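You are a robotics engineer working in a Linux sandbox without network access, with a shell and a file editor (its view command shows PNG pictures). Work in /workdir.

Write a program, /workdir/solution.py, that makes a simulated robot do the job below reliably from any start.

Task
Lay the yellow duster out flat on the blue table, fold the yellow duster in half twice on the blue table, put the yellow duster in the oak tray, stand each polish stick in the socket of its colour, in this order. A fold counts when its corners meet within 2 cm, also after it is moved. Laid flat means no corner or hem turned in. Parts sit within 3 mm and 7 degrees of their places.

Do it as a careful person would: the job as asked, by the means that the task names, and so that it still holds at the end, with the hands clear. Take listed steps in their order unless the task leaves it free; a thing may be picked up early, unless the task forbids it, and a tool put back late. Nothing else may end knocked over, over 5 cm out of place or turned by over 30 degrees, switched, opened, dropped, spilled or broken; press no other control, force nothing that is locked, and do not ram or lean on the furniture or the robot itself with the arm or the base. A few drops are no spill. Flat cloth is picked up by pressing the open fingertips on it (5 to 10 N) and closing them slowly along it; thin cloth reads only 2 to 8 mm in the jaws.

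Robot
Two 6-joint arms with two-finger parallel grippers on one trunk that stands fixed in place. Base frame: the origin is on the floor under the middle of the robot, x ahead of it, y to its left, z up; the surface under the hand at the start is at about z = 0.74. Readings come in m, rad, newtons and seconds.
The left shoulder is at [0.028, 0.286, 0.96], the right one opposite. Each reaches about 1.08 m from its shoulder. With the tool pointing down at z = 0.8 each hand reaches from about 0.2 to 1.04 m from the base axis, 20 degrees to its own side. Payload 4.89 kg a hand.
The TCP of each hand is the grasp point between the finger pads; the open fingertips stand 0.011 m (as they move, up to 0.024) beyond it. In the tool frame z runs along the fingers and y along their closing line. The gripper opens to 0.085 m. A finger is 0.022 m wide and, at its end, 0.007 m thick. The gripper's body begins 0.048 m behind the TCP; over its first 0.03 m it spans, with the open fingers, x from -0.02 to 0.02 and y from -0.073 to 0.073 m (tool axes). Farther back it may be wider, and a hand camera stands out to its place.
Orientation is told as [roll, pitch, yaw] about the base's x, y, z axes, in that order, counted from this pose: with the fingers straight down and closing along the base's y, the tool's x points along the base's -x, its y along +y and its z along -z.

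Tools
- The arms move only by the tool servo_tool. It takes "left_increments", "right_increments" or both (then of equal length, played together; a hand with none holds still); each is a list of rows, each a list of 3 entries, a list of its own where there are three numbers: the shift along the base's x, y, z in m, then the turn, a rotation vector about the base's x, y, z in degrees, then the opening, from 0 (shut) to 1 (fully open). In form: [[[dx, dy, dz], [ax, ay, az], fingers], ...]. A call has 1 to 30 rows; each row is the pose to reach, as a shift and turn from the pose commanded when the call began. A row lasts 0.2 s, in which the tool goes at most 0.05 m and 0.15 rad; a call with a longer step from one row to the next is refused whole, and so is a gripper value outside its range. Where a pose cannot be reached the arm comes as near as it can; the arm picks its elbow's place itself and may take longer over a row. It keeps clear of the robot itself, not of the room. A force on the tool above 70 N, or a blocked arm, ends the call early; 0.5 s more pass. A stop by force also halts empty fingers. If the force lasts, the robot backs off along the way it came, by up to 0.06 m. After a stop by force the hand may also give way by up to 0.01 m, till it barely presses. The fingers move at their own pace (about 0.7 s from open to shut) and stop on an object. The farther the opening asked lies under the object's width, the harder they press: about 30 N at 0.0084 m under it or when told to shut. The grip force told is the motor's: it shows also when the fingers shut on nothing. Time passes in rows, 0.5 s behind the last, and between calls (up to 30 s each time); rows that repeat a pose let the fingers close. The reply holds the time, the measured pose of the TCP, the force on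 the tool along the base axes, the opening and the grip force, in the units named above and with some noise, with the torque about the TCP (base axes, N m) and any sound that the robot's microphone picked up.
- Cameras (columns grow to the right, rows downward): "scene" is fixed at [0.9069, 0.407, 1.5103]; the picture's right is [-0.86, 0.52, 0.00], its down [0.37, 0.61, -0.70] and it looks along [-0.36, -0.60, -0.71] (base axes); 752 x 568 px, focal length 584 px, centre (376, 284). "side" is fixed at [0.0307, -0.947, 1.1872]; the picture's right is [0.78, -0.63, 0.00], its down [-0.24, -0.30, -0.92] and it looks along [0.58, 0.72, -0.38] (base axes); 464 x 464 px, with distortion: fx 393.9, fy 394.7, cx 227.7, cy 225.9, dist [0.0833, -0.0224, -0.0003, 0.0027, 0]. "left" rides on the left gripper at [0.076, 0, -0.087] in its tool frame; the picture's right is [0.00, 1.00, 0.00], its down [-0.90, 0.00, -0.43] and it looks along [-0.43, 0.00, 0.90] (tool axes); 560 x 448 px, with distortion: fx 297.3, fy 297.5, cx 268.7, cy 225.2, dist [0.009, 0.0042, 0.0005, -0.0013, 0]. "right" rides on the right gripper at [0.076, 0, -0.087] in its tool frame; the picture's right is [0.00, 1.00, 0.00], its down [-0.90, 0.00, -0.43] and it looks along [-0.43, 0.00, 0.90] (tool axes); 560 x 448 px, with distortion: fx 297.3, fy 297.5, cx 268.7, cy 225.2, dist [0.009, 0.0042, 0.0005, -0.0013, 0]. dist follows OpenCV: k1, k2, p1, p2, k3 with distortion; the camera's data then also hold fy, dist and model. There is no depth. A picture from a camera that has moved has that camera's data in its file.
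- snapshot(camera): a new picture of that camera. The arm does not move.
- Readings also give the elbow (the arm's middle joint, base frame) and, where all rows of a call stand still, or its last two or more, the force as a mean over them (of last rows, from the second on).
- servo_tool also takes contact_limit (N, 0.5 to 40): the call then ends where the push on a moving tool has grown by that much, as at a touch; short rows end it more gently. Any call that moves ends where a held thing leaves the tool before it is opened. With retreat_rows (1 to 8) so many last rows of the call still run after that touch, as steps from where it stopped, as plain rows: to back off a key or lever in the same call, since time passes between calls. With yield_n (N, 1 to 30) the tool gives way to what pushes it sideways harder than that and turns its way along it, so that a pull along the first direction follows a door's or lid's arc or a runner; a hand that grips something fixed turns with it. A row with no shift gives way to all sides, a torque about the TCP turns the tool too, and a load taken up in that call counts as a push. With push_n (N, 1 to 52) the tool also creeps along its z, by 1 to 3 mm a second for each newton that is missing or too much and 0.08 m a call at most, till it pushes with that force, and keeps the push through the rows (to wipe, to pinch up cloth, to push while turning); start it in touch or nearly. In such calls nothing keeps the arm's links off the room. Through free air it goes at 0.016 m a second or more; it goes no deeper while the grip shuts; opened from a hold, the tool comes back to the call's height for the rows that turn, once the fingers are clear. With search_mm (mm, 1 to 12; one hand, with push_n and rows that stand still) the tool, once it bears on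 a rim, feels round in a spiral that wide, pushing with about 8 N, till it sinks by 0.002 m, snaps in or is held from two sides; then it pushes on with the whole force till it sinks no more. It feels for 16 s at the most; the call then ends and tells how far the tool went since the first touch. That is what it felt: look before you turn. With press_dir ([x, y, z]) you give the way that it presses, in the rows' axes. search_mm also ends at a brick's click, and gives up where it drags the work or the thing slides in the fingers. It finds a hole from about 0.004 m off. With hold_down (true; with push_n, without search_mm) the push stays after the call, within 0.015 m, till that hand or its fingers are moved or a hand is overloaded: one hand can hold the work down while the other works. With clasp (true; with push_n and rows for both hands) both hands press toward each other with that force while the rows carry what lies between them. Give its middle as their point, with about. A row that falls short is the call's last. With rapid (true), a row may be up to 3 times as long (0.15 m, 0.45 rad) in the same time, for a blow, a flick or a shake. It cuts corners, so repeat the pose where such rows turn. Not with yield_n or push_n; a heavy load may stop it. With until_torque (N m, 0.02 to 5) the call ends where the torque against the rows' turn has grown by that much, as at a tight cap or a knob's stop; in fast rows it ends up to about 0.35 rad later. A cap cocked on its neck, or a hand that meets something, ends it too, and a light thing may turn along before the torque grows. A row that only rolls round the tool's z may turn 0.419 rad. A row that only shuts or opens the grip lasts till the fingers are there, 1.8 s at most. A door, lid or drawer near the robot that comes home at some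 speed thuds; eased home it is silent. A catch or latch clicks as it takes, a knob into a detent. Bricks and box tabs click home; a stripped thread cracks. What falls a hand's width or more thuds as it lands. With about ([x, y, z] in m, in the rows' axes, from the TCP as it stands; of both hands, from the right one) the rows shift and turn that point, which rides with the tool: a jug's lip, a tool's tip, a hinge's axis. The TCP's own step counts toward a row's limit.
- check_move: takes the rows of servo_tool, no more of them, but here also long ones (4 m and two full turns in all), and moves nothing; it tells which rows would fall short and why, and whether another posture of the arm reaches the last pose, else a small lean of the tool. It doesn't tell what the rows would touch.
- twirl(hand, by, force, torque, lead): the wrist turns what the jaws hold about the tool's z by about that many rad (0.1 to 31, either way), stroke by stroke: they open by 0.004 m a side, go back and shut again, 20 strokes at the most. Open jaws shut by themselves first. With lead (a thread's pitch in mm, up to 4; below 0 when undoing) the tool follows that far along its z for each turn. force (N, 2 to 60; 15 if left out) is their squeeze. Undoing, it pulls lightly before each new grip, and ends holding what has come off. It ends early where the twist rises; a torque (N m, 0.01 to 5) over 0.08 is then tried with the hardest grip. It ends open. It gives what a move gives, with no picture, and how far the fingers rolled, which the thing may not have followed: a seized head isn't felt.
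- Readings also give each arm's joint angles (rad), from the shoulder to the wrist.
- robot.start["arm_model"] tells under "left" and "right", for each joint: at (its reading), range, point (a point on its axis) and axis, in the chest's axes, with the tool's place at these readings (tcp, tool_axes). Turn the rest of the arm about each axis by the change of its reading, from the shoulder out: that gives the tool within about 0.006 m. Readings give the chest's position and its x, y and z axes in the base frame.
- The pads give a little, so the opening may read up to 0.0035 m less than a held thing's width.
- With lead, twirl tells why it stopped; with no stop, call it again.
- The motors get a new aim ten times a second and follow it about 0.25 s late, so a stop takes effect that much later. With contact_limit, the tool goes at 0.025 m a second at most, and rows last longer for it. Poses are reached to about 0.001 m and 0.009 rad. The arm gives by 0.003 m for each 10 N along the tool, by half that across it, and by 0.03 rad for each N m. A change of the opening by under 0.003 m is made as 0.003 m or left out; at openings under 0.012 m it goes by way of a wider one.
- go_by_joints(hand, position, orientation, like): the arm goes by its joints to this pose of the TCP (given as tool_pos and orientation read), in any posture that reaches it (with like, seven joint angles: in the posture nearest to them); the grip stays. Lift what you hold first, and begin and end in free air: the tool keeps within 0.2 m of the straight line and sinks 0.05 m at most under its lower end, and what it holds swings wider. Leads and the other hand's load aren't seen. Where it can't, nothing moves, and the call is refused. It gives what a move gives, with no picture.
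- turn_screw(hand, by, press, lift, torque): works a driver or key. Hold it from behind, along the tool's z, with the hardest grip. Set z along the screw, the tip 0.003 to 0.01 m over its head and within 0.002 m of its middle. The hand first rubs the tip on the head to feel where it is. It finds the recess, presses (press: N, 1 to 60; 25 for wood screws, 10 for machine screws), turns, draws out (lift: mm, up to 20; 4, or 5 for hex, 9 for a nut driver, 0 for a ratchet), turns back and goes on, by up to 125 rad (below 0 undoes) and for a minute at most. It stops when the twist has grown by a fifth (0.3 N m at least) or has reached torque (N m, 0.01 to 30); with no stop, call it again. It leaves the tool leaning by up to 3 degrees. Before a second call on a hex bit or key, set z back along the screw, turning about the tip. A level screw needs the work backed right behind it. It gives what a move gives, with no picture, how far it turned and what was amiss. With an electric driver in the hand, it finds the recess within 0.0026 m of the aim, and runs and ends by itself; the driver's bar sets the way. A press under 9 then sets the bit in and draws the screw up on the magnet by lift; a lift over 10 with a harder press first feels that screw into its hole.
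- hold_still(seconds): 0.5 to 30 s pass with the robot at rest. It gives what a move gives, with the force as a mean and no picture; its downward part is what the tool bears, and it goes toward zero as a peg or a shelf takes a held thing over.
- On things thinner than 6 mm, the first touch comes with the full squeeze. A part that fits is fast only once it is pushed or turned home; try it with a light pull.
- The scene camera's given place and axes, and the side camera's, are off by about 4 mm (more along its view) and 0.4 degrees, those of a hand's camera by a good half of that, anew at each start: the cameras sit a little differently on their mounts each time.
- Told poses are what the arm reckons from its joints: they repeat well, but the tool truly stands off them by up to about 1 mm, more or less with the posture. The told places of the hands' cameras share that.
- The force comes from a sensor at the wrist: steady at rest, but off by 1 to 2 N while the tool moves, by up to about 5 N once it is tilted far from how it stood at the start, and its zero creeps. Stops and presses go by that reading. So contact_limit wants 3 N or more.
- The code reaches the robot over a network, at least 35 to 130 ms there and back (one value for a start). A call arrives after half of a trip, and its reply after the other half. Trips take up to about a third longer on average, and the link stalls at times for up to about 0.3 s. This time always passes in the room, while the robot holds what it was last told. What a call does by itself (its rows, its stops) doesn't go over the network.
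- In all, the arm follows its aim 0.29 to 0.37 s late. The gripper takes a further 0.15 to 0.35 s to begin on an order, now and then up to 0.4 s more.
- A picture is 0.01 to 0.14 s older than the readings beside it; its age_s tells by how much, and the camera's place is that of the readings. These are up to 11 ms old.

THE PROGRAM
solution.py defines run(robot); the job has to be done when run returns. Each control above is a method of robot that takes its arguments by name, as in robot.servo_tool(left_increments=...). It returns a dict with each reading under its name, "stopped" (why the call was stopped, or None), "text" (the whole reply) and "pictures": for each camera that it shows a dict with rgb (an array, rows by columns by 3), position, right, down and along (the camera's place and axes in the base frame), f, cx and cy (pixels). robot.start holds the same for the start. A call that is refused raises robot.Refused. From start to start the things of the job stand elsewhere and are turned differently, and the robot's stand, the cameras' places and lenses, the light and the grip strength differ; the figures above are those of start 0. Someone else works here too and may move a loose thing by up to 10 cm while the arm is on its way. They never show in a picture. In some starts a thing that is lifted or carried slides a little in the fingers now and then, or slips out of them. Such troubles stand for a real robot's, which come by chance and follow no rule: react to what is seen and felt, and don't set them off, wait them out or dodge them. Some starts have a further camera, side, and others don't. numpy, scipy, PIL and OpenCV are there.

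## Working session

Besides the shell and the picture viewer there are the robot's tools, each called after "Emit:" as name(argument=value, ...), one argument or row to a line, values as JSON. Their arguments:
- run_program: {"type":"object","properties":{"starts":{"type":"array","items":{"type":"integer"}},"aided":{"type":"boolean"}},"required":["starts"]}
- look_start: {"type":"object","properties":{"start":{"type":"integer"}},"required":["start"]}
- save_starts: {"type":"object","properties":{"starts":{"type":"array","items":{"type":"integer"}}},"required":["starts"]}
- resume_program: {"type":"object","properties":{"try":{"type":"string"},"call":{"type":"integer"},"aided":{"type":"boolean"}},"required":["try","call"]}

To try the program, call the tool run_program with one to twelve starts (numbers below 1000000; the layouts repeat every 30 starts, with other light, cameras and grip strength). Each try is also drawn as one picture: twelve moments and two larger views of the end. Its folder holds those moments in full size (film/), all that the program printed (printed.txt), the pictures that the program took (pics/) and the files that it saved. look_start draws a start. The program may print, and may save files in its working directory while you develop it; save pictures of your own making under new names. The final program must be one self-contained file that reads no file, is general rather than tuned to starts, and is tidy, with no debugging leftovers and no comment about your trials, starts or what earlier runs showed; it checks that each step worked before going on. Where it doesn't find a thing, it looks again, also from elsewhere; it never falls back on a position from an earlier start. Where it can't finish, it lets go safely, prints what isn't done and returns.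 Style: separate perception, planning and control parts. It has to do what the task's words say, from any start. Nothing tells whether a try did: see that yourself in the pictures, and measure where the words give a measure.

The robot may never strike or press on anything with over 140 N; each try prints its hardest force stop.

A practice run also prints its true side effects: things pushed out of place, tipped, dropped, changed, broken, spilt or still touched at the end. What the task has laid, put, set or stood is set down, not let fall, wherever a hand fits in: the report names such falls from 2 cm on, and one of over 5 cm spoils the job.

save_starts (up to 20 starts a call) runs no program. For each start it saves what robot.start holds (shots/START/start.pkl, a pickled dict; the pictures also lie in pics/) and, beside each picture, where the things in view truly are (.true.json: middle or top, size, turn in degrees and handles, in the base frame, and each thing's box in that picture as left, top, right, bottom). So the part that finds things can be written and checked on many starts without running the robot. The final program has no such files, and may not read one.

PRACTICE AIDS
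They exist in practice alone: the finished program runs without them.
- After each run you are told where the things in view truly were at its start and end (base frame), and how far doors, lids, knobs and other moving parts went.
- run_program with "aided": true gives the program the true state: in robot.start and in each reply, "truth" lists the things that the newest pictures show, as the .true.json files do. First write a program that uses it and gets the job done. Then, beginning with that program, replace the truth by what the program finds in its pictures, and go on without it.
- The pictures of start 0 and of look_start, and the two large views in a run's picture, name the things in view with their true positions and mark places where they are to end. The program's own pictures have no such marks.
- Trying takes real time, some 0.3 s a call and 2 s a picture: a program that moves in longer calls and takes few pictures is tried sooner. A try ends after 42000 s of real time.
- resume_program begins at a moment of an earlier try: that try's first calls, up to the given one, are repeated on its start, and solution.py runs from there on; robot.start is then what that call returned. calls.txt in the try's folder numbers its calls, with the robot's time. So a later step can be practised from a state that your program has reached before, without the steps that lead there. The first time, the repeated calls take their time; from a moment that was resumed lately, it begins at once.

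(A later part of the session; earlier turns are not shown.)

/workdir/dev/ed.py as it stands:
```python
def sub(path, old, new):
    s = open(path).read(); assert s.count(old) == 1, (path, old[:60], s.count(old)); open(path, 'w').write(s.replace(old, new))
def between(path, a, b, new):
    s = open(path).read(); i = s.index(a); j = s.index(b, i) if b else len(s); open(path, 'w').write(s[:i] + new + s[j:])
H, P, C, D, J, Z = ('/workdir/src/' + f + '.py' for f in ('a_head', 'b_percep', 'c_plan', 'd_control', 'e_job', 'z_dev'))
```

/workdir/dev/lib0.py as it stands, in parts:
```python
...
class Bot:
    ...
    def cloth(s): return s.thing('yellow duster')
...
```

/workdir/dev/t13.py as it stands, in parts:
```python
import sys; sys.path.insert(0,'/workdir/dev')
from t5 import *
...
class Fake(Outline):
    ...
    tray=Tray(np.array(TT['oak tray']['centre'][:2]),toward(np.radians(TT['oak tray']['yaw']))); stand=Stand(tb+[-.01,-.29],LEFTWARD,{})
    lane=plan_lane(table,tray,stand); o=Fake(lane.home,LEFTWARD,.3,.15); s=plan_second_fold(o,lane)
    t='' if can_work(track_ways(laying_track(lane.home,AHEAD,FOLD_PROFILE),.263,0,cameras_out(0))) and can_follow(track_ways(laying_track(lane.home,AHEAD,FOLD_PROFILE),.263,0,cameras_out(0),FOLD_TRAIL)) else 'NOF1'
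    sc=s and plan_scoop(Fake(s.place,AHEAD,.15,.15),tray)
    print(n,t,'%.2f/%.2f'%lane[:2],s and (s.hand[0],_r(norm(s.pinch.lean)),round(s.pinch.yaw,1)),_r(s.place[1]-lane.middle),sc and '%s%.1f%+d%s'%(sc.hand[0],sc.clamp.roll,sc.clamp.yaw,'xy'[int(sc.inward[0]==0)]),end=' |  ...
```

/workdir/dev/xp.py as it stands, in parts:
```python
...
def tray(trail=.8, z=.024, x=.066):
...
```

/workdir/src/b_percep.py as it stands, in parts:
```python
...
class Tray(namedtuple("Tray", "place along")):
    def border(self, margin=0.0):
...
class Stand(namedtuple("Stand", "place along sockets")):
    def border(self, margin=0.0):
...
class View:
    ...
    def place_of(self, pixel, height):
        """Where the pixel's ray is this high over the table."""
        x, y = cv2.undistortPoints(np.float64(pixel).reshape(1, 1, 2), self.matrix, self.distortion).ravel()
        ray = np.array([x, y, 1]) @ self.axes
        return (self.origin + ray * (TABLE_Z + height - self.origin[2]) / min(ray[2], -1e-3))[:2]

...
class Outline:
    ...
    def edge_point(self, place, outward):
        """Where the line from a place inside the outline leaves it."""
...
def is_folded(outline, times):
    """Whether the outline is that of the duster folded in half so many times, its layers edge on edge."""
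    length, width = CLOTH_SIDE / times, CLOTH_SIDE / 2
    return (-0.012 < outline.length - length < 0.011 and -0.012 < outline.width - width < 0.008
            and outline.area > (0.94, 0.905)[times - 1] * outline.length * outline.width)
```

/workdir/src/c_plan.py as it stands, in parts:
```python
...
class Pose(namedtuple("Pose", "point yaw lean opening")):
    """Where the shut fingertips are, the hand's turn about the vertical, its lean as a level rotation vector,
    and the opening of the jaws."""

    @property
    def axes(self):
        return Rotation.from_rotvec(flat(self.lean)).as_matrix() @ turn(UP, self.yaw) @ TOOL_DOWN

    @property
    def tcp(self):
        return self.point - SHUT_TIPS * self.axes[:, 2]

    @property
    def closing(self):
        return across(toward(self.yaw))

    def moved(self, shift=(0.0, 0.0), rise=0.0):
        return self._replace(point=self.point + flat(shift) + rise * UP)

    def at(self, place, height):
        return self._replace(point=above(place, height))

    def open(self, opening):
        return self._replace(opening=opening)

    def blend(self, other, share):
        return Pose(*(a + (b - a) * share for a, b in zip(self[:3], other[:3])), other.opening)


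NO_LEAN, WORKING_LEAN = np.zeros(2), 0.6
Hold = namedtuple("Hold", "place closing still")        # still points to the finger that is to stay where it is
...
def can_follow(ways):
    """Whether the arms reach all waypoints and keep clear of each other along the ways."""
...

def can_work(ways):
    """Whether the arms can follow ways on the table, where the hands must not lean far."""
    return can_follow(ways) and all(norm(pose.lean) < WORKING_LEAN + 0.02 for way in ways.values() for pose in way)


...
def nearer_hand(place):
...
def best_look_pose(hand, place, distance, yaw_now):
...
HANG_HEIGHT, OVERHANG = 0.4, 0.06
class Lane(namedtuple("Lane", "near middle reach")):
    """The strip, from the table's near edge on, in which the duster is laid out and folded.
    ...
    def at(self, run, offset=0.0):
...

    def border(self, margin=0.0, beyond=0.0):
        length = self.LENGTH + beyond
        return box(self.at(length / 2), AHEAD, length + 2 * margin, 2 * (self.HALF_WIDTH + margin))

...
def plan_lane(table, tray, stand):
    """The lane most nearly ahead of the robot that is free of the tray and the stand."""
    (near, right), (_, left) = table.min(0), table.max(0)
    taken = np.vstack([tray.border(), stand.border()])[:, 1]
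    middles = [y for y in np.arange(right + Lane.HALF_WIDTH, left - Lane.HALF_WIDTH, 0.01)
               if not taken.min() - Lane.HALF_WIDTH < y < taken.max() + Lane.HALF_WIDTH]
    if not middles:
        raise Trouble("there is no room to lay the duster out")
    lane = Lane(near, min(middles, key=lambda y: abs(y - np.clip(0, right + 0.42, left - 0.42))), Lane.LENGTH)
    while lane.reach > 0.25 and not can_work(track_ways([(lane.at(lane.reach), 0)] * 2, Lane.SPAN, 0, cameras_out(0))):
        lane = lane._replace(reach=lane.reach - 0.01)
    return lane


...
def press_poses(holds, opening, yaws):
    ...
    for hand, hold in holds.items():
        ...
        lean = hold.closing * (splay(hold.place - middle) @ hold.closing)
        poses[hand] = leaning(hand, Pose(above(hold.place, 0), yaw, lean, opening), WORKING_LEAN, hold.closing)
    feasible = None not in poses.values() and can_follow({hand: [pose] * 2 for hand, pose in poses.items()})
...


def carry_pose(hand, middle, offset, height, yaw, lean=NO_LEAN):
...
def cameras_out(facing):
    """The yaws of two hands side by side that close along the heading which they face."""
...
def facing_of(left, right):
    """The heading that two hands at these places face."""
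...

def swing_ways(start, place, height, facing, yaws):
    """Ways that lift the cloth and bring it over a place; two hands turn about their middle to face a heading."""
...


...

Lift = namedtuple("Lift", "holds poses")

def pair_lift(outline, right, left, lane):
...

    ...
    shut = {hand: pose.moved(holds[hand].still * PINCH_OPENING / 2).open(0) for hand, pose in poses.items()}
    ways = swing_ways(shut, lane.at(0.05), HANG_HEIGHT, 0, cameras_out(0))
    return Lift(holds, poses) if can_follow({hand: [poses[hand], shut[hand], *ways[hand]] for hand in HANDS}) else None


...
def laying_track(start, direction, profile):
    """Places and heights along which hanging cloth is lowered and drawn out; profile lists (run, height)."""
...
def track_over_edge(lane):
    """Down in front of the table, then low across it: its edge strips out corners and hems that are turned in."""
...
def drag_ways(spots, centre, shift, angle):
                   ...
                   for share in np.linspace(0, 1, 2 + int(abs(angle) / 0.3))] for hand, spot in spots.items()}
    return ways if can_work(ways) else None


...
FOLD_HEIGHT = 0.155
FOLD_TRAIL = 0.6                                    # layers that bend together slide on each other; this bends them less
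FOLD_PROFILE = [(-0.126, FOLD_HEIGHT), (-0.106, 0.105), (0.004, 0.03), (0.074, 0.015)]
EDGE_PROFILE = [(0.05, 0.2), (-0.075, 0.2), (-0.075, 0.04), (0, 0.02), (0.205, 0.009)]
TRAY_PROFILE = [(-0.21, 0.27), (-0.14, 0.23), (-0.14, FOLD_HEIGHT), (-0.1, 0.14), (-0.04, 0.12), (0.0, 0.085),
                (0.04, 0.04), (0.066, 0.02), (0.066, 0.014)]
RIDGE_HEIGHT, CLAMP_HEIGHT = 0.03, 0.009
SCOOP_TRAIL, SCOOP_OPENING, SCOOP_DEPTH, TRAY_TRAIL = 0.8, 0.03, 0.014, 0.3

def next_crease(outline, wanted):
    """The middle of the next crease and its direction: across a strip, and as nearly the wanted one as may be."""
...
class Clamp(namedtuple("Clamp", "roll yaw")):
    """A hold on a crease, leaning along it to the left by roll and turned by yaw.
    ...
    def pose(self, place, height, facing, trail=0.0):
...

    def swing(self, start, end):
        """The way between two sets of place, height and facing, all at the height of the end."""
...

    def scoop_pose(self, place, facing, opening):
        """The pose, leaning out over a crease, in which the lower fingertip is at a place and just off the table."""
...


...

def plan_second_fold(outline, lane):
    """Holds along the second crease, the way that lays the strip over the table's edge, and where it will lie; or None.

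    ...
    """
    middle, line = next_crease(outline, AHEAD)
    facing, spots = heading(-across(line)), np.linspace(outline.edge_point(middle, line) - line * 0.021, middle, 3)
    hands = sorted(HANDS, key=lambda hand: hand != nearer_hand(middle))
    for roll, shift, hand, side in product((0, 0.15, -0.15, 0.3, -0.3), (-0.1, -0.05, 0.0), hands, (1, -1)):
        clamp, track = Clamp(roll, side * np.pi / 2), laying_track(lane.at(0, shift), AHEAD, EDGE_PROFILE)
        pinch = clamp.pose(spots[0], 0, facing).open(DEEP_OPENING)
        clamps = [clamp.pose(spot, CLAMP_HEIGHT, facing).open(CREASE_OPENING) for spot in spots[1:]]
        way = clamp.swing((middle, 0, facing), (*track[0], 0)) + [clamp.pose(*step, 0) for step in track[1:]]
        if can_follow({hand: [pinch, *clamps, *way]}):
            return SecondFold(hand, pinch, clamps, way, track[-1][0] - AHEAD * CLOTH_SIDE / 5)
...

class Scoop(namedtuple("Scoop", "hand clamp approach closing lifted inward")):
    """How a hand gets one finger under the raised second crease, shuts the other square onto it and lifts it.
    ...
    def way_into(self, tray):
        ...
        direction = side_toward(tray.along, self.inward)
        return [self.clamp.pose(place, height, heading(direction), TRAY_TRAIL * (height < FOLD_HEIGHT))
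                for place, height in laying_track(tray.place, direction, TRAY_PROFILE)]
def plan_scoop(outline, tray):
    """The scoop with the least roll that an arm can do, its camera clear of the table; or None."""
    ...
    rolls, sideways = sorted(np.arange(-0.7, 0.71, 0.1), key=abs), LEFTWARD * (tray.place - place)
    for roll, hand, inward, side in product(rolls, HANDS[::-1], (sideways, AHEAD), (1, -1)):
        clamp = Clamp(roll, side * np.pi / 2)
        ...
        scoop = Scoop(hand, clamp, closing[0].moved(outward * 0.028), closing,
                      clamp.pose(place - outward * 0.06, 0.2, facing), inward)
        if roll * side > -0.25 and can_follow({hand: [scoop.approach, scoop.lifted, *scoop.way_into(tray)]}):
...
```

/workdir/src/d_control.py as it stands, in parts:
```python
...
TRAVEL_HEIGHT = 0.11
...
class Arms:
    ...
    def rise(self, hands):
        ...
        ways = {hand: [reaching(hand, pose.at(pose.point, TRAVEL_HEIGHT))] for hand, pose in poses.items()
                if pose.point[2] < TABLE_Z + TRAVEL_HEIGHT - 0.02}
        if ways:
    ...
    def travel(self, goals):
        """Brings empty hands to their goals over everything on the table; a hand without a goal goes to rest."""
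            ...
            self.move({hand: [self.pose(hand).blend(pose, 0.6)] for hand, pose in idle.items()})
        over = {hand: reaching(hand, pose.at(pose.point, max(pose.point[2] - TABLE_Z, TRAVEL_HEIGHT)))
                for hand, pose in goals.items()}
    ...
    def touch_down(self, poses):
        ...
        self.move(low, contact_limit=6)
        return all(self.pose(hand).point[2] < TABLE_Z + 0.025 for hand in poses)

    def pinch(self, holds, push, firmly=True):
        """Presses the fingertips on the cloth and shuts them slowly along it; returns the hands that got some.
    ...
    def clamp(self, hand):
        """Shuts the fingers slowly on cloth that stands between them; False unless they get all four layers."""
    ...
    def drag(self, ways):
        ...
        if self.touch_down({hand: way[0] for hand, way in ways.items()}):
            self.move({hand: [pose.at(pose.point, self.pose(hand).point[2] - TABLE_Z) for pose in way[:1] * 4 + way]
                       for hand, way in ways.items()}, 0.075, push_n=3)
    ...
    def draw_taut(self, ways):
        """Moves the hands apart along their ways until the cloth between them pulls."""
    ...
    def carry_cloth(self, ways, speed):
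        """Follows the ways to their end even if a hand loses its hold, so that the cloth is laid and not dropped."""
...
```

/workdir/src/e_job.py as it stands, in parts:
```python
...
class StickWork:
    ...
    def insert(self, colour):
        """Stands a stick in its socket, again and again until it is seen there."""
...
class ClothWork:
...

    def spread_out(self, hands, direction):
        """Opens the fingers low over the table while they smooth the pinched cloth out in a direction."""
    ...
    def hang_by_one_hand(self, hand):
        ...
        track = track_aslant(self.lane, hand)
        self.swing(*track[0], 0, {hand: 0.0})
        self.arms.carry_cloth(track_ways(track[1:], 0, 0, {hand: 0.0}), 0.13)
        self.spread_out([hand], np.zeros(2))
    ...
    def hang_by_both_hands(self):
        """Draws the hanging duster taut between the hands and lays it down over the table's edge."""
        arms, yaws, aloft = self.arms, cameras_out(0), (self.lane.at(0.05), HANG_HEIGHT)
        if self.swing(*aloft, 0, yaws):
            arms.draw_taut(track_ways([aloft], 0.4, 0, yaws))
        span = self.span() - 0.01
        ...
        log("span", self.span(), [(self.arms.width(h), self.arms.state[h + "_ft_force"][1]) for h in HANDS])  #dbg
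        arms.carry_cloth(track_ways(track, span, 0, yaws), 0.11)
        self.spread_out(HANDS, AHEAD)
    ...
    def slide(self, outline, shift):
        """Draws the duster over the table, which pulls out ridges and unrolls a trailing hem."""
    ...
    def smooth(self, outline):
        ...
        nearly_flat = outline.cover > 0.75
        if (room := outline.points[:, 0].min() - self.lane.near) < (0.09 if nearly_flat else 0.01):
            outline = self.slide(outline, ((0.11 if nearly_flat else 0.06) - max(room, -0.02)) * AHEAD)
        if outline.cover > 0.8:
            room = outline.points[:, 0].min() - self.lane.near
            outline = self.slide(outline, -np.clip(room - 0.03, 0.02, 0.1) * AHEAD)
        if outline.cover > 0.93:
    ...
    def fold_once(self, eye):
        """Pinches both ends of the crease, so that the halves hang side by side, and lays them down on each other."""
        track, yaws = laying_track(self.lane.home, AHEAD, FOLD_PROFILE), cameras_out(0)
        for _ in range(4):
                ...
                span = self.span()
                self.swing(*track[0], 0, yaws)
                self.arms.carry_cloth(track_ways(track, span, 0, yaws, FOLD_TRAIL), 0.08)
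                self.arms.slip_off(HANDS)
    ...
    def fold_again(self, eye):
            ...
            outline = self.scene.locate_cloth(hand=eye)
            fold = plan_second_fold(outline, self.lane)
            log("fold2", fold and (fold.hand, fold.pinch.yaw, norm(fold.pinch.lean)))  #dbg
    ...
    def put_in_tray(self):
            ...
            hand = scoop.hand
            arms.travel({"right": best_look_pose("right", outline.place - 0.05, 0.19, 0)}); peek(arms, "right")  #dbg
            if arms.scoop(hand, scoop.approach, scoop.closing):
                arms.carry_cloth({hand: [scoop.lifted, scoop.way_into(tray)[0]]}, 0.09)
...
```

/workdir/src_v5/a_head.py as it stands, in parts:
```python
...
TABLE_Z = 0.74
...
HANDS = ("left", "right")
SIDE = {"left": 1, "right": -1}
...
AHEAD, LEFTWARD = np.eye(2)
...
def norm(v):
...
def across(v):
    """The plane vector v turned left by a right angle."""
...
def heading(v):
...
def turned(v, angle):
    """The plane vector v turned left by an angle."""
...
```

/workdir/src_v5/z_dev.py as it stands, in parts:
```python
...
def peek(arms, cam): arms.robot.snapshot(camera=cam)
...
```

View /workdir/v/a.jpg

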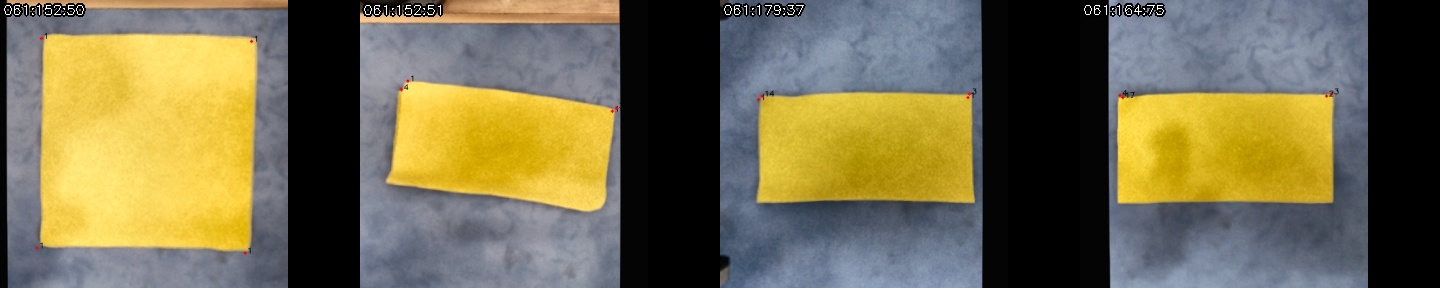

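```bash
cd /workdir && grep -h -A9 "SHORT" runs/061_start157/log.txt | cut -c1-150; grep -B3 "left the tool" runs/061_start157/log.txt | cut -c1-150; cat > /tmp/e1.py <<'EOF'
import sys; sys.path.insert(0,'/workdir/dev')
from ed import *
sub(C, "NO_LEAN, WORKING_LEAN = np.zeros(2), 0.6", "NO_LEAN, PRESSING_LEAN, LAYING_LEAN = np.zeros(2), 0.6, 0.75")
sub(C, '''def can_work(ways):
    """Whether the arms can follow ways on the table, where the hands must not lean far."""
    return can_follow(ways) and all(norm(pose.lean) < WORKING_LEAN + 0.02''', '''def can_work(ways, most_lean):
    """Whether the arms can follow ways on the table, where the hands must not lean far."""
    return can_follow(ways) and all(norm(pose.lean) < most_lean + 0.02''')
sub(C, "WORKING_LEAN, hold.closing", "PRESSING_LEAN, hold.closing")
sub(C, "can_work(ways) else None", "can_work(ways, PRESSING_LEAN) else None")
sub(C, '''    while lane.reach > 0.25 and not can_work(track_ways([(lane.at(lane.reach), 0)] * 2, Lane.SPAN, 0, cameras_out(0))):
''', '''    while lane.reach > 0.25 and not can_work(track_ways(track_over_edge(lane)[-2:], Lane.SPAN), LAYING_LEAN):
''')
between(C, '''    @property
    def facing(self):
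        """The heading at which both''', "    def border(self, margin=0.0, beyond", '''    @property
    def is_short(self):
        return self.reach < self.LENGTH - 0.06

    @property
    def facing(self):
        """The heading at which both hands best take a hem; in a short lane the far arm gets the nearer end."""
        return -0.6 * np.sign(self.middle) * self.is_short

    @property
    def fold_way(self):
        """The direction in which the first fold is laid, and so the side on which its crease lies."""
        return -AHEAD if self.is_short else AHEAD

''')
between(C, "def swing_ways", "Lift = namedtuple", '''def carrying_yaws(hands):
    return cameras_out(0) if len(hands) == 2 else dict.fromkeys(hands, 0.0)


def swing_ways(start, place, height):
    """Ways that lift the cloth and bring it over a place; two hands turn about their middle to face ahead."""
    places = {hand: pose.point[:2] for hand, pose in start.items()}
    middle, yaws = np.mean(list(places.values()), 0), carrying_yaws(start)
    angle = -facing_of(**places) if len(start) == 2 else 0
    return {hand: [carry_pose(hand, middle + (place - middle) * share, turned(places[hand] - middle, angle * share),
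                              min(height, 0.3 + share), pose.yaw + (yaws[hand] - pose.yaw) * share)
                   for share in (0, 1 / 3, 2 / 3, 1)] for hand, pose in start.items()}


def track_ways(track, span, hands=HANDS, trail=NO_LEAN):
    """Ways along a track of places and heights for one hand, or for two that are a span apart.

    trail leans the hands so that their fingers point back along the cloth.
    """
    ways = {hand: [carry_pose(hand, place, LEFTWARD * SIDE[hand] * span / 2, height, yaw, trail) for place, height in track]
            for hand, yaw in carrying_yaws(hands).items()}
    return {hand: [pose.at(pose.point, max(pose.height, 0.012 * np.sin(norm(pose.lean)))) for pose in way]
            for hand, way in ways.items()}


''')
sub(C, '''    @property
    def closing(self):''', '''    @property
    def height(self):
        return self.point[2] - TABLE_Z

    @property
    def closing(self):''')
sub(C, "swing_ways(shut, lane.at(0.05), HANG_HEIGHT, 0, cameras_out(0))", "swing_ways(shut, lane.at(0.05), HANG_HEIGHT)")
sub(C, '''                (0.04, 0.04), (0.066, 0.02), (0.066, 0.014)]''', '''                (0.04, 0.045), (0.066, 0.024)]''')
sub(C, "SCOOP_TRAIL, SCOOP_OPENING, SCOOP_DEPTH, TRAY_TRAIL = 0.8, 0.03, 0.014, 0.3", "SCOOP_TRAIL, SCOOP_OPENING, SCOOP_DEPTH = 0.8, 0.03, 0.014")
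sub(C, '''    middle, line = next_crease(outline, AHEAD)
    facing, spots = heading(-across(line)), np.linspace(outline.edge_point(middle, line) - line * 0.021, middle, 3)
''', '''    middle, line = next_crease(outline, lane.fold_way)
    facing, spots = heading(-across(line)), outline.edge_point(middle, line) - np.outer((0.021, 0.044, 0.066), line)
''')
sub(C, '''        way = clamp.swing((middle, 0, facing), (*track[0], 0)) + [clamp.pose(*step, 0) for step in track[1:]]
''', '''        way = [*clamp.swing(spots[-1], facing, *track[0]),
               *(clamp.pose(place, height, 0, FOLD_TRAIL * (height < FOLD_HEIGHT)) for place, height in track[1:]),
               clamp.pose(*track[-1], 0)]
''')
between(C, "    def swing(self, start, end)", "    def scoop_pose", '''    def swing(self, start, facing, end, height):
        """The way that lifts a crease at one place and turns it to face ahead over another."""
        return [self.pose(start + (end - start) * share, height, facing * (1 - share)) for share in (0, 1 / 3, 2 / 3, 1)]

''')
sub(C, '"hand clamp approach closing lifted inward"', '"hand clamp approach closing lifted inward trail"')
sub(C, "TRAY_TRAIL * (height", "self.trail * (height")
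sub(C, '''    for roll, hand, inward, side in product(rolls, HANDS[::-1], (sideways, AHEAD), (1, -1)):''', '''    for trail, roll, hand, inward, side in product((SCOOP_TRAIL, 0.3), rolls, HANDS[::-1], (sideways, AHEAD), (1, -1)):''')
sub(C, "0.2, facing), inward)", "0.2, facing), inward, trail)")
between(J, "    def swing(self", "    def spread_out", '''    def swing(self, hands, place, height):
        return self.arms.carry_cloth(swing_ways({hand: self.arms.pose(hand) for hand in hands}, place, height), 0.15)

''')
sub(J, "self.swing(*track[0], 0, {hand: 0.0})", "self.swing([hand], *track[0])")
sub(J, "track_ways(track[1:], 0, 0, {hand: 0.0})", "track_ways(track[1:], 0, [hand])")
sub(J, '''        arms, yaws, aloft = self.arms, cameras_out(0), (self.lane.at(0.05), HANG_HEIGHT)
        if self.swing(*aloft, 0, yaws):
            arms.draw_taut(track_ways([aloft], 0.4, 0, yaws))''', '''        arms, aloft = self.arms, (self.lane.at(0.05), HANG_HEIGHT)
        if self.swing(HANDS, *aloft):
            arms.draw_taut(track_ways([aloft], 0.4))''')
sub(J, "track_ways(track, span, 0, yaws), 0.11", "track_ways(track, span), 0.11")
sub(J, "track, yaws = laying_track(self.lane.home, AHEAD, FOLD_PROFILE), cameras_out(0)", "track = laying_track(self.lane.home, self.lane.fold_way, FOLD_PROFILE)")
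sub(J, "self.swing(*track[0], 0, yaws)", "self.swing(HANDS, *track[0])")
sub(J, "track_ways(track, span, 0, yaws, FOLD_TRAIL)", "track_ways(track, span, trail=across(self.lane.fold_way) * FOLD_TRAIL)")
sub(J, '''< (0.09 if nearly_flat else 0.01):
            outline = self.slide(outline, ((0.11 if nearly_flat else 0.06)''', '''< (0.055 if nearly_flat else 0.01):
            outline = self.slide(outline, ((0.09 if nearly_flat else 0.06)''')
sub(J, "np.clip(room - 0.03, 0.02, 0.1)", "np.clip(room - 0.02, 0.02, 0.1)")
sub(D, "if pose.point[2] < TABLE_Z + TRAVEL_HEIGHT - 0.02}", "if pose.height < TRAVEL_HEIGHT - 0.02}")
sub(D, "max(pose.point[2] - TABLE_Z, TRAVEL_HEIGHT)", "max(pose.height, TRAVEL_HEIGHT)")
sub(D, "self.pose(hand).point[2] < TABLE_Z + 0.025", "self.pose(hand).height < 0.025")
sub(D, "self.pose(hand).point[2] - TABLE_Z) for", "self.pose(hand).height) for")
between('/workdir/dev/t13.py', "    lane=plan_lane", None, '''    lane=plan_lane(table,tray,stand); o=Fake(lane.home,LEFTWARD,.3,.15); s=plan_second_fold(o,lane)
    tr=across(lane.fold_way)*FOLD_TRAIL; w=track_ways(laying_track(lane.home,lane.fold_way,FOLD_PROFILE),.263,trail=tr); x=max(norm(p.lean-tr) for h in w for p in w[h])
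    t=('' if can_follow(w) else 'NOF1')+(' x%.2f'%x if x>.01 else '')+(' reach%.2f'%lane.reach if lane.reach<.449 else '')
    sc=s and plan_scoop(Fake(s.place,AHEAD,.15,.15),tray)
    print(n,t,s and '%s%.1f %.2f'%(s.hand[0],norm(s.pinch.lean),s.place[1]-lane.middle),sc and '%s%.1f%+d%s t%.1f'%(sc.hand[0],sc.clamp.roll,sc.clamp.yaw,'xy'[int(sc.inward[0]==0)],sc.trail),end=' | ')
''')
EOF
python3 /tmp/e1.py && python3 dev/build.py log && python3 dev/t13.py | sed 's/np.float64//g'
```

```text
[450.2| 777|213] SHORT [['left', [0.637, -0.406, 0.838], [0.596, -0.321, 0.848]]]
[457.2| 783|215] set down [2.999, -5.692, -3.744]
[465.6| 788|220] stick green [[0.579, -0.307], None, 0.884] [[0.581, -0.307, 0.77], 0]
[473.0| 793|223] grasp right 0.026 31.6
[476.7| 796|226] seen green [0.239, 1.205] 0.964
[479.9| 799|228] touch [-0.682, 0.683, 17.4] [-0.7, 0.8, 0.3]
[483.4| 802|229] STOP row 10 (right hand): it sank and bears again, or is held from two sides
[483.4| 802|229] search [-0.354, 0.911, 0.1]
[487.5| 805|233] socket green [0.429, -2.146] 0.963 True [[0.689, -0.569, 0.778], 0]
[488.9| 807|235] socket blue [-0.929, 1.144] 0.879 False [[0.812, -0.379, 0.77], 0]
[421.7| 756|195] socket green [-1.222, -2.699] 0.966 False [[0.573, -0.379, 0.77], 0]
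[423.6| 758|197] stick green [[0.573, -0.382], None, 0.905] [[0.573, -0.379, 0.77], 0]
[428.5| 761|200] grasp right 0.026 32.4
[431.6| 763|202] STOP row 4 (right hand): the held thing left the tool
2009 lines
0  r0.0 -0.10 r-0.0+1y t0.8 | 1  l0.0 -0.10 r-0.0+1y t0.8 | 2  x0.33 reach0.32 l0.0 -0.10 l-0.0+1y t0.8 | 3  l0.0 -0.10 r-0.0+1y t0.8 | 4  l0.0 -0.10 r-0.0+1y t0.8 | 5  l0.0 -0.10 r-0.0+1y t0.8 | 6  r0.0 -0.10 r-0.0+1y t0.8 | 7  r0.0 -0.10 r-0.0+1y t0.8 | 8  r0.0 -0.10 r-0.0+1y t0.8 | 9  x0.12 l0.0 -0.10 r-0.2+1y t0.8 | 10  x0.27 l0.0 0.00 r-0.7-1x t0.8 | 11  l0.0 -0.10 r-0.0+1y t0.8 | 12  l0.0 -0.10 r-0.0+1y t0.8 | 13  r0.0 -0.10 r-0.0+1y t0.8 | 14  x0.06 r0.0 -0.10 r-0.0+1y t0.8 | 15  l0.0 -0.10 r-0.0+1y t0.8 | 16  x0.30 r0.0 -0.10 r-0.3-1x t0.8 | 17  l0.0 -0.10 r-0.0+1y t0.8 | 18  x0.03 r0.0 -0.10 r-0.0+1y t0.8 | 19  l0.0 -0.10 r-0.0+1y t0.8 | 20  l0.0 -0.10 r-0.0+1y t0.8 | 21  l0.0 -0.10 r-0.0+1y t0.8 | 22  r0.0 -0.10 r-0.0+1y t0.8 | 23  l0.0 -0.10 r-0.0+1y t0.8 | 24  l0.0 -0.10 r-0.0+1y t0.8 | 25  l0.0 -0.10 r-0.0+1y t0.8 | 26  l0.0 -0.10 r-0.0+1y t0.8 | 27  l0.0 -0.10 r-0.0+1y t0.8 | 28  x0.21 r0.0 -0.10 r-0.4-1x t0.8 | 29  l0.0 -0.10 r-0.0+1y t0.8 | 
```

```bash
cd /workdir && cat > /tmp/e1.py <<'EOF'
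import sys; sys.path.insert(0,'/workdir/dev')
from ed import *
sub(C, "(0.205, 0.009)]", "(0.17, 0.009)]")
sub(C, '''    hands = sorted(HANDS, key=lambda hand: hand != nearer_hand(middle))
    for roll, shift, hand, side in product((0, 0.15, -0.15, 0.3, -0.3), (-0.1, -0.05, 0.0), hands, (1, -1)):
        clamp, track = Clamp(roll, side * np.pi / 2), laying_track(lane.at(0, shift), AHEAD, EDGE_PROFILE)
''', '''    hands = sorted(HANDS, key=lambda hand: hand != nearer_hand(middle))
    for shift, roll, hand, side in product((0.11, 0.05, 0.0), (0, 0.15, -0.15, 0.3, -0.3), hands, (1, -1)):
        clamp = Clamp(roll, side * np.pi / 2)
        track = laying_track(lane.at(0, shift * np.sign(tray.place[1] - lane.middle)), AHEAD, EDGE_PROFILE)
''')
sub(C, "def plan_second_fold(outline, lane):", "def plan_second_fold(outline, lane, tray):")
sub(J, "plan_second_fold(outline, self.lane)", "plan_second_fold(outline, self.lane, self.scene.tray)")
sub('/workdir/dev/t13.py', "plan_second_fold(o,lane)", "plan_second_fold(o,lane,tray)")
EOF
python3 /tmp/e1.py && python3 dev/build.py log && python3 dev/t13.py | sed 's/np.float64//g' | tr '|' '\n' | grep -v "[lr]0.0 -0.11 r-0.0+1y t0.8"
```

```text
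2010 lines
 2  x0.33 reach0.32 l0.0 -0.11 l-0.0+1y t0.8 
 10  x0.27 r0.0 -0.11 r-0.3-1x t0.8 
 28  x0.21 r0.0 -0.11 r-0.1+1y t0.8 
 
```

```bash
cd /workdir && cat > /tmp/e1.py <<'EOF'
import sys; sys.path.insert(0,'/workdir/dev')
from ed import *
sub(P, "< 0.011 and -0.012 < outline.width - width < 0.008", "< 0.013 and -0.012 < outline.width - width < 0.01")
sub(P, "(0.94, 0.905)", "(0.94, 0.915)")
sub(J, '''            arms.travel({"right": best_look_pose("right", outline.place - 0.05, 0.19, 0)}); peek(arms, "right")  #dbg
''', '')
EOF
python3 /tmp/e1.py && python3 dev/build.py log
```

```text
2009 lines
```

Emit:
run_program(
  starts=[182,190,194,208,180,183,184,185,186,188,191,192],
  aided=true,
)

```text
start 182: the program ran to its end; ended at 2659 s after 975 calls; force stops 0; side effects: none; picture: runs/068_start182/film.png
truly, at the start (base frame, m): yellow duster middle [0.718, 0.658, 0.768], its own corners [[0.714, 0.7, 0.741], [0.79, 0.6, 0.741], [0.66, 0.626, 0.78], [0.701, 0.708, 0.741]], 22% lying open; blue table top [0.848, 0.345, 0.74], turned -90.0 degrees; duster tray top [0.645, 0.072, 0.745], turned -81.0 degrees; red polish stick middle [0.971, 0.662, 0.77], turned -11.0 degrees; white polish stick middle [0.807, 0.353, 0.77], turned 119.0 degrees; green polish stick middle [0.879, 0.485, 0.77], turned -137.0 degrees; blue polish stick middle [0.76, 0.722, 0.77], turned 41.0 degrees; oak tray middle [0.645, 0.072, 0.754], turned -81.0 degrees; polish stick stand middle [0.838, 0.055, 0.754], turned -90.0 degrees
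truly, at the end (base frame, m): yellow duster middle [0.64, 0.07, 0.749], its own corners [[0.558, 0.12, 0.746], [0.564, 0.131, 0.75], [0.561, 0.134, 0.753], [0.562, 0.122, 0.752]], 27% lying open; blue table top [0.848, 0.345, 0.74], turned -90.0 degrees; duster tray top [0.645, 0.072, 0.745], turned -81.0 degrees; red polish stick middle [0.828, 0.127, 0.778], turned -11.0 degrees; white polish stick middle [0.829, 0.079, 0.778], turned 120.0 degrees; green polish stick middle [0.83, 0.031, 0.778], turned -137.0 degrees; blue polish stick middle [0.831, -0.017, 0.778], turned 41.0 degrees
Done: the duster is folded and in the tray, and the sticks stand in their sockets.

start 190: the program ran to its end; ended at 674 s after 308 calls; force stops 0; side effects: none; picture: runs/068_start190/film.png
truly, at the start (base frame, m): yellow duster middle [0.633, 0.203, 0.764], its own corners [[0.65, 0.272, 0.741], [0.691, 0.135, 0.741], [0.575, 0.206, 0.778], [0.588, 0.288, 0.744]], 26% lying open; blue table top [0.848, -0.055, 0.74], turned -90.0 degrees; duster tray top [0.652, -0.297, 0.745], turned -81.0 degrees; red polish stick middle [0.805, 0.35, 0.77], turned -160.0 degrees; white polish stick middle [1.008, 0.146, 0.77], turned 67.0 degrees; green polish stick middle [0.831, 0.082, 0.77], turned 168.0 degrees; blue polish stick middle [0.842, 0.143, 0.77], turned -59.0 degrees; oak tray middle [0.652, -0.297, 0.754], turned -81.0 degrees; polish stick stand middle [0.838, -0.345, 0.754], turned -90.0 degrees
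truly, at the end (base frame, m): yellow duster middle [0.653, -0.302, 0.749], its own corners [[0.599, -0.387, 0.752], [0.596, -0.383, 0.749], [0.599, -0.382, 0.748], [0.599, -0.382, 0.746]], 27% lying open; blue table top [0.848, -0.055, 0.74], turned -90.0 degrees; duster tray top [0.652, -0.297, 0.745], turned -81.0 degrees; red polish stick middle [0.837, -0.274, 0.778], turned -169.0 degrees; white polish stick middle [0.836, -0.322, 0.778], turned 78.0 degrees; green polish stick middle [0.835, -0.37, 0.778], turned 168.0 degrees; blue polish stick middle [0.834, -0.417, 0.778], turned -58.0 degrees
Done: the duster is folded and in the tray, and the sticks stand in their sockets.

start 194: the program ran to its end; ended at 619 s after 293 calls; force stops 0; side effects: none; picture: runs/068_start194/film.png
truly, at the start (base frame, m): yellow duster middle [0.584, -0.005, 0.76], its own corners [[0.58, 0.074, 0.741], [0.693, -0.043, 0.741], [0.545, -0.015, 0.772], [0.527, 0.062, 0.741]], 35% lying open; blue table top [0.798, -0.205, 0.74], turned -90.0 degrees; duster tray top [0.604, -0.529, 0.745], turned -85.0 degrees; red polish stick middle [0.811, 0.217, 0.77], turned 144.0 degrees; white polish stick middle [0.797, -0.039, 0.77], turned -9.0 degrees; green polish stick middle [0.811, 0.009, 0.77], turned -97.0 degrees; blue polish stick middle [0.885, -0.091, 0.77], turned -39.0 degrees; oak tray middle [0.604, -0.529, 0.754], turned -85.0 degrees; polish stick stand middle [0.788, -0.495, 0.754], turned -90.0 degrees
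truly, at the end (base frame, m): yellow duster middle [0.603, -0.534, 0.749], its own corners [[0.527, -0.474, 0.746], [0.526, -0.473, 0.75], [0.533, -0.466, 0.75], [0.533, -0.465, 0.746]], 27% lying open; blue table top [0.798, -0.205, 0.74], turned -90.0 degrees; duster tray top [0.604, -0.531, 0.745], turned -85.0 degrees; red polish stick middle [0.788, -0.423, 0.778], turned 145.0 degrees; white polish stick middle [0.788, -0.47, 0.778], turned -11.0 degrees; green polish stick middle [0.788, -0.519, 0.778], turned -98.0 degrees; blue polish stick middle [0.788, -0.566, 0.778], turned -40.0 degrees; oak tray middle [0.604, -0.531, 0.754], turned -85.0 degrees
Done: the duster is folded and in the tray, and the sticks stand in their sockets.

start 208: the program ran to its end; ended at 626 s after 286 calls; force stops 0; side effects: none; picture: runs/068_start208/film.png
truly, at the start (base frame, m): yellow duster middle [0.633, 0.122, 0.758], its own corners [[0.694, 0.174, 0.741], [0.7, 0.04, 0.741], [0.572, 0.111, 0.781], [0.598, 0.17, 0.741]], 34% lying open; blue table top [0.848, -0.155, 0.74], turned -90.0 degrees; duster tray top [0.636, -0.372, 0.745], turned -89.0 degrees; red polish stick middle [0.863, 0.199, 0.77], turned 41.0 degrees; white polish stick middle [0.746, -0.032, 0.77], turned -109.0 degrees; green polish stick middle [0.81, 0.312, 0.77], turned 68.0 degrees; blue polish stick middle [0.97, -0.09, 0.77], turned -96.0 degrees; oak tray middle [0.636, -0.372, 0.754], turned -89.0 degrees
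truly, at the end (base frame, m): yellow duster middle [0.622, -0.373, 0.75], its own corners [[0.543, -0.313, 0.746], [0.552, -0.31, 0.75], [0.556, -0.304, 0.748], [0.556, -0.304, 0.747]], 28% lying open; blue table top [0.848, -0.155, 0.74], turned -90.0 degrees; duster tray top [0.636, -0.372, 0.745], turned -89.0 degrees; red polish stick middle [0.837, -0.373, 0.778], turned 42.0 degrees; white polish stick middle [0.837, -0.42, 0.778], turned -108.0 degrees; green polish stick middle [0.837, -0.469, 0.778], turned 67.0 degrees; blue polish stick middle [0.838, -0.516, 0.778], turned -96.0 degrees; oak tray middle [0.636, -0.372, 0.754], turned -89.0 degrees
Done: the duster is folded and in the tray, and the sticks stand in their sockets.

start 180: the program ran to its end; ended at 734 s after 334 calls; force stops 0; side effects: none; picture: runs/068_start180/film.png
truly, at the start (base frame, m): yellow duster middle [0.487, -0.053, 0.76], its own corners [[0.517, 0.044, 0.742], [0.574, -0.115, 0.741], [0.405, -0.068, 0.77], [0.454, 0.042, 0.741]], 35% lying open; blue table top [0.698, -0.255, 0.74], turned -90.0 degrees; duster tray top [0.517, -0.585, 0.745], turned -97.0 degrees; red polish stick middle [0.795, 0.106, 0.77], turned 141.0 degrees; white polish stick middle [0.885, -0.004, 0.77], turned 74.0 degrees; green polish stick middle [0.699, 0.087, 0.77], turned -125.0 degrees; blue polish stick middle [0.632, 0.178, 0.77], turned -30.0 degrees; polish stick stand middle [0.688, -0.545, 0.754], turned -90.0 degrees; oak tray middle [0.517, -0.585, 0.754], turned -97.0 degrees
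truly, at the end (base frame, m): yellow duster middle [0.512, -0.585, 0.749], its own corners [[0.452, -0.509, 0.747], [0.455, -0.507, 0.747], [0.45, -0.512, 0.746], [0.451, -0.517, 0.75]], 27% lying open; blue table top [0.698, -0.255, 0.74], turned -90.0 degrees; duster tray top [0.517, -0.585, 0.745], turned -97.0 degrees; red polish stick middle [0.689, -0.473, 0.778], turned 141.0 degrees; white polish stick middle [0.689, -0.521, 0.778], turned 74.0 degrees; green polish stick middle [0.688, -0.57, 0.778], turned -125.0 degrees; blue polish stick middle [0.689, -0.617, 0.778], turned -32.0 degrees; oak tray middle [0.517, -0.585, 0.754], turned -97.0 degrees; polish stick stand middle [0.688, -0.545, 0.754], turned -90.0 degrees
Done: the duster is folded and in the tray, and the sticks stand in their sockets.

start 183: the program ran to its end; ended at 751 s after 311 calls; force stops 0; side effects: none; picture: runs/068_start183/film.png
truly, at the start (base frame, m): yellow duster middle [0.432, 0.181, 0.759], its own corners [[0.487, 0.233, 0.741], [0.461, 0.085, 0.741], [0.419, 0.15, 0.766], [0.421, 0.258, 0.751]], 30% lying open; blue table top [0.648, -0.055, 0.74], turned -90.0 degrees; duster tray top [0.452, -0.393, 0.745], turned -81.0 degrees; red polish stick middle [0.74, 0.219, 0.77], turned -138.0 degrees; white polish stick middle [0.717, 0.046, 0.77], turned 5.0 degrees; green polish stick middle [0.536, 0.004, 0.77], turned 135.0 degrees; blue polish stick middle [0.681, 0.404, 0.77], turned 15.0 degrees; polish stick stand middle [0.638, -0.345, 0.754], turned -90.0 degrees; oak tray middle [0.452, -0.393, 0.754], turned -81.0 degrees
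truly, at the end (base frame, m): yellow duster middle [0.449, -0.393, 0.753], its own corners [[0.381, -0.33, 0.748], [0.385, -0.327, 0.75], [0.367, -0.34, 0.749], [0.384, -0.334, 0.746]], 26% lying open; blue table top [0.648, -0.055, 0.74], turned -90.0 degrees; duster tray top [0.452, -0.393, 0.745], turned -81.0 degrees; red polish stick middle [0.635, -0.274, 0.778], turned -137.0 degrees; white polish stick middle [0.637, -0.322, 0.778], turned 9.0 degrees; green polish stick middle [0.637, -0.369, 0.778], turned 135.0 degrees; blue polish stick middle [0.638, -0.418, 0.778], turned 15.0 degrees; oak tray middle [0.452, -0.393, 0.754], turned -81.0 degrees; polish stick stand middle [0.636, -0.346, 0.754], turned -89.0 degrees
Done: the duster is folded and in the tray, and the sticks stand in their sockets.

start 184: the program ran to its end; ended at 555 s after 260 calls; force stops 0; side effects: none; picture: runs/068_start184/film.png
truly, at the start (base frame, m): yellow duster middle [0.487, 0.126, 0.759], its own corners [[0.518, 0.198, 0.741], [0.55, 0.06, 0.741], [0.439, 0.122, 0.789], [0.442, 0.207, 0.741]], 31% lying open; blue table top [0.698, -0.155, 0.74], turned -90.0 degrees; duster tray top [0.5, -0.491, 0.745], turned -81.0 degrees; red polish stick middle [0.719, -0.041, 0.77], turned -43.0 degrees; white polish stick middle [0.745, 0.277, 0.77], turned -23.0 degrees; green polish stick middle [0.696, 0.098, 0.77], turned -79.0 degrees; blue polish stick middle [0.638, 0.259, 0.77], turned 176.0 degrees; oak tray middle [0.5, -0.491, 0.754], turned -81.0 degrees; polish stick stand middle [0.688, -0.445, 0.754], turned -90.0 degrees
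truly, at the end (base frame, m): yellow duster middle [0.502, -0.493, 0.749], its own corners [[0.422, -0.436, 0.75], [0.427, -0.429, 0.749], [0.427, -0.433, 0.747], [0.424, -0.435, 0.746]], 27% lying open; blue table top [0.698, -0.155, 0.74], turned -90.0 degrees; duster tray top [0.5, -0.491, 0.745], turned -81.0 degrees; red polish stick middle [0.688, -0.373, 0.778], turned -42.0 degrees; white polish stick middle [0.688, -0.421, 0.778], turned -22.0 degrees; green polish stick middle [0.688, -0.469, 0.778], turned -78.0 degrees; blue polish stick middle [0.688, -0.517, 0.778], turned 175.0 degrees; oak tray middle [0.5, -0.491, 0.754], turned -81.0 degrees; polish stick stand middle [0.688, -0.445, 0.754], turned -90.0 degrees
Done: the duster is folded and in the tray, and the sticks stand in their sockets.

start 185: the program ran to its end; ended at 848 s after 368 calls; force stops 0; side effects: none; picture: runs/068_start185/film.png
truly, at the start (base frame, m): yellow duster middle [0.537, 0.131, 0.758], its own corners [[0.579, 0.188, 0.741], [0.606, 0.058, 0.741], [0.482, 0.131, 0.776], [0.515, 0.191, 0.741]], 34% lying open; blue table top [0.748, -0.155, 0.74], turned -90.0 degrees; duster tray top [0.555, -0.433, 0.745], turned -83.0 degrees; red polish stick middle [0.665, -0.054, 0.77], turned -151.0 degrees; white polish stick middle [0.772, 0.212, 0.77], turned 158.0 degrees; green polish stick middle [0.854, 0.129, 0.77], turned -165.0 degrees; blue polish stick middle [0.743, 0.006, 0.77], turned -5.0 degrees; oak tray middle [0.555, -0.433, 0.754], turned -83.0 degrees; polish stick stand middle [0.738, -0.445, 0.754], turned -90.0 degrees
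truly, at the end (base frame, m): yellow duster middle [0.549, -0.436, 0.75], its own corners [[0.475, -0.373, 0.749], [0.473, -0.383, 0.765], [0.468, -0.382, 0.746], [0.476, -0.372, 0.746]], 27% lying open; blue table top [0.748, -0.155, 0.74], turned -90.0 degrees; duster tray top [0.555, -0.433, 0.745], turned -83.0 degrees; red polish stick middle [0.738, -0.372, 0.778], turned -151.0 degrees; white polish stick middle [0.737, -0.42, 0.778], turned 160.0 degrees; green polish stick middle [0.738, -0.468, 0.778], turned -165.0 degrees; blue polish stick middle [0.738, -0.516, 0.778], turned -5.0 degrees; oak tray middle [0.555, -0.433, 0.754], turned -83.0 degrees
Done: the duster is folded and in the tray, and the sticks stand in their sockets.

start 186: the program ran to its end; ended at 679 s after 303 calls; force stops 0; side effects: none; picture: runs/068_start186/film.png
truly, at the start (base frame, m): yellow duster middle [0.568, 0.043, 0.756], its own corners [[0.621, 0.098, 0.741], [0.632, -0.036, 0.741], [0.514, 0.046, 0.778], [0.523, 0.112, 0.741]], 36% lying open; blue table top [0.748, -0.255, 0.74], turned -90.0 degrees; duster tray top [0.546, -0.589, 0.745], turned -83.0 degrees; red polish stick middle [0.815, 0.075, 0.77], turned 67.0 degrees; white polish stick middle [0.733, -0.11, 0.77], turned 145.0 degrees; green polish stick middle [0.815, 0.161, 0.77], turned -101.0 degrees; blue polish stick middle [0.854, -0.148, 0.77], turned -138.0 degrees; oak tray middle [0.546, -0.589, 0.754], turned -83.0 degrees
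truly, at the end (base frame, m): yellow duster middle [0.549, -0.592, 0.749], its own corners [[0.47, -0.534, 0.751], [0.477, -0.526, 0.749], [0.475, -0.528, 0.748], [0.475, -0.53, 0.746]], 27% lying open; blue table top [0.748, -0.255, 0.74], turned -90.0 degrees; duster tray top [0.546, -0.59, 0.745], turned -83.0 degrees; red polish stick middle [0.739, -0.473, 0.778], turned 59.0 degrees; white polish stick middle [0.738, -0.521, 0.778], turned 146.0 degrees; green polish stick middle [0.738, -0.57, 0.778], turned -100.0 degrees; blue polish stick middle [0.738, -0.617, 0.778], turned -138.0 degrees; oak tray middle [0.546, -0.59, 0.754], turned -83.0 degrees
Done: the duster is folded and in the tray, and the sticks stand in their sockets.

start 188: the program ran to its end; ended at 727 s after 323 calls; force stops 0; side effects: none; picture: runs/068_start188/film.png
truly, at the start (base frame, m): yellow duster middle [0.553, 0.042, 0.758], its own corners [[0.574, 0.115, 0.741], [0.627, -0.013, 0.741], [0.491, 0.038, 0.755], [0.489, 0.105, 0.741]], 33% lying open; blue table top [0.698, -0.205, 0.74], turned -90.0 degrees; duster tray top [0.5, -0.458, 0.745], turned -93.0 degrees; red polish stick middle [0.786, 0.289, 0.77], turned -77.0 degrees; white polish stick middle [0.661, 0.022, 0.77], turned -160.0 degrees; green polish stick middle [0.81, 0.171, 0.77], turned -92.0 degrees; blue polish stick middle [0.704, 0.213, 0.77], turned 83.0 degrees; oak tray middle [0.5, -0.458, 0.754], turned -93.0 degrees; polish stick stand middle [0.688, -0.495, 0.754], turned -90.0 degrees
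truly, at the end (base frame, m): yellow duster middle [0.5, -0.458, 0.749], its own corners [[0.436, -0.38, 0.748], [0.44, -0.385, 0.746], [0.435, -0.386, 0.756], [0.44, -0.381, 0.756]], 27% lying open; blue table top [0.698, -0.205, 0.74], turned -90.0 degrees; duster tray top [0.5, -0.458, 0.745], turned -93.0 degrees; red polish stick middle [0.686, -0.422, 0.778], turned -78.0 degrees; white polish stick middle [0.687, -0.469, 0.778], turned -159.0 degrees; green polish stick middle [0.687, -0.517, 0.778], turned -92.0 degrees; blue polish stick middle [0.687, -0.565, 0.778], turned 83.0 degrees; oak tray middle [0.5, -0.458, 0.754], turned -93.0 degrees; polish stick stand middle [0.687, -0.493, 0.754], turned -90.0 degrees
Done: the duster is folded and in the tray, and the sticks stand in their sockets.

start 191: the program ran to its end; ended at 617 s after 285 calls; force stops 0; side effects: none; picture: runs/068_start191/film.png
truly, at the start (base frame, m): yellow duster middle [0.544, 0.212, 0.758], its own corners [[0.594, 0.286, 0.741], [0.6, 0.121, 0.741], [0.495, 0.214, 0.758], [0.494, 0.285, 0.741]], 33% lying open; blue table top [0.748, -0.105, 0.74], turned -90.0 degrees; duster tray top [0.556, -0.443, 0.745], turned -73.0 degrees; red polish stick middle [0.86, 0.02, 0.77], turned 94.0 degrees; white polish stick middle [0.809, 0.068, 0.77], turned -47.0 degrees; green polish stick middle [0.734, 0.153, 0.77], turned 41.0 degrees; blue polish stick middle [0.891, 0.157, 0.77], turned 19.0 degrees; polish stick stand middle [0.738, -0.395, 0.754], turned -90.0 degrees; oak tray middle [0.556, -0.443, 0.754], turned -73.0 degrees
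truly, at the end (base frame, m): yellow duster middle [0.552, -0.444, 0.749], its own corners [[0.463, -0.405, 0.746], [0.469, -0.402, 0.752], [0.466, -0.392, 0.752], [0.469, -0.393, 0.75]], 28% lying open; blue table top [0.748, -0.105, 0.74], turned -90.0 degrees; duster tray top [0.556, -0.443, 0.745], turned -73.0 degrees; red polish stick middle [0.737, -0.322, 0.778], turned 91.0 degrees; white polish stick middle [0.733, -0.371, 0.778], turned -50.0 degrees; green polish stick middle [0.731, -0.419, 0.778], turned 38.0 degrees; blue polish stick middle [0.729, -0.466, 0.778], turned 17.0 degrees; oak tray middle [0.556, -0.443, 0.754], turned -73.0 degrees
Done: the duster is folded and in the tray, and the sticks stand in their sockets.

start 192: the program ran to its end; ended at 1603 s after 648 calls; force stops 0; side effects: none; picture: runs/068_start192/film.png
truly, at the start (base frame, m): yellow duster middle [0.472, 0.135, 0.758], its own corners [[0.522, 0.191, 0.741], [0.537, 0.054, 0.741], [0.408, 0.136, 0.772], [0.431, 0.213, 0.741]], 36% lying open; blue table top [0.698, -0.155, 0.74], turned -90.0 degrees; duster tray top [0.523, -0.447, 0.745], turned -97.0 degrees; red polish stick middle [0.822, 0.18, 0.77], turned 157.0 degrees; white polish stick middle [0.72, 0.099, 0.77], turned 89.0 degrees; green polish stick middle [0.619, 0.252, 0.77], turned -54.0 degrees; blue polish stick middle [0.764, 0.2, 0.77], turned -19.0 degrees; oak tray middle [0.523, -0.447, 0.754], turned -97.0 degrees; polish stick stand middle [0.688, -0.445, 0.754], turned -90.0 degrees
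truly, at the end (base frame, m): yellow duster middle [0.525, -0.448, 0.749], its own corners [[0.472, -0.366, 0.749], [0.465, -0.372, 0.749], [0.466, -0.37, 0.757], [0.476, -0.364, 0.749]], 27% lying open; blue table top [0.698, -0.155, 0.74], turned -90.0 degrees; duster tray top [0.523, -0.447, 0.745], turned -97.0 degrees; red polish stick middle [0.688, -0.374, 0.778], turned 150.0 degrees; white polish stick middle [0.689, -0.421, 0.778], turned 81.0 degrees; green polish stick middle [0.688, -0.469, 0.778], turned -125.0 degrees; blue polish stick middle [0.688, -0.517, 0.778], turned -21.0 degrees; oak tray middle [0.523, -0.447, 0.754], turned -97.0 degrees; polish stick stand middle [0.688, -0.445, 0.754], turned -90.0 degrees
Done: the duster is folded and in the tray, and the sticks stand in their sockets.
```

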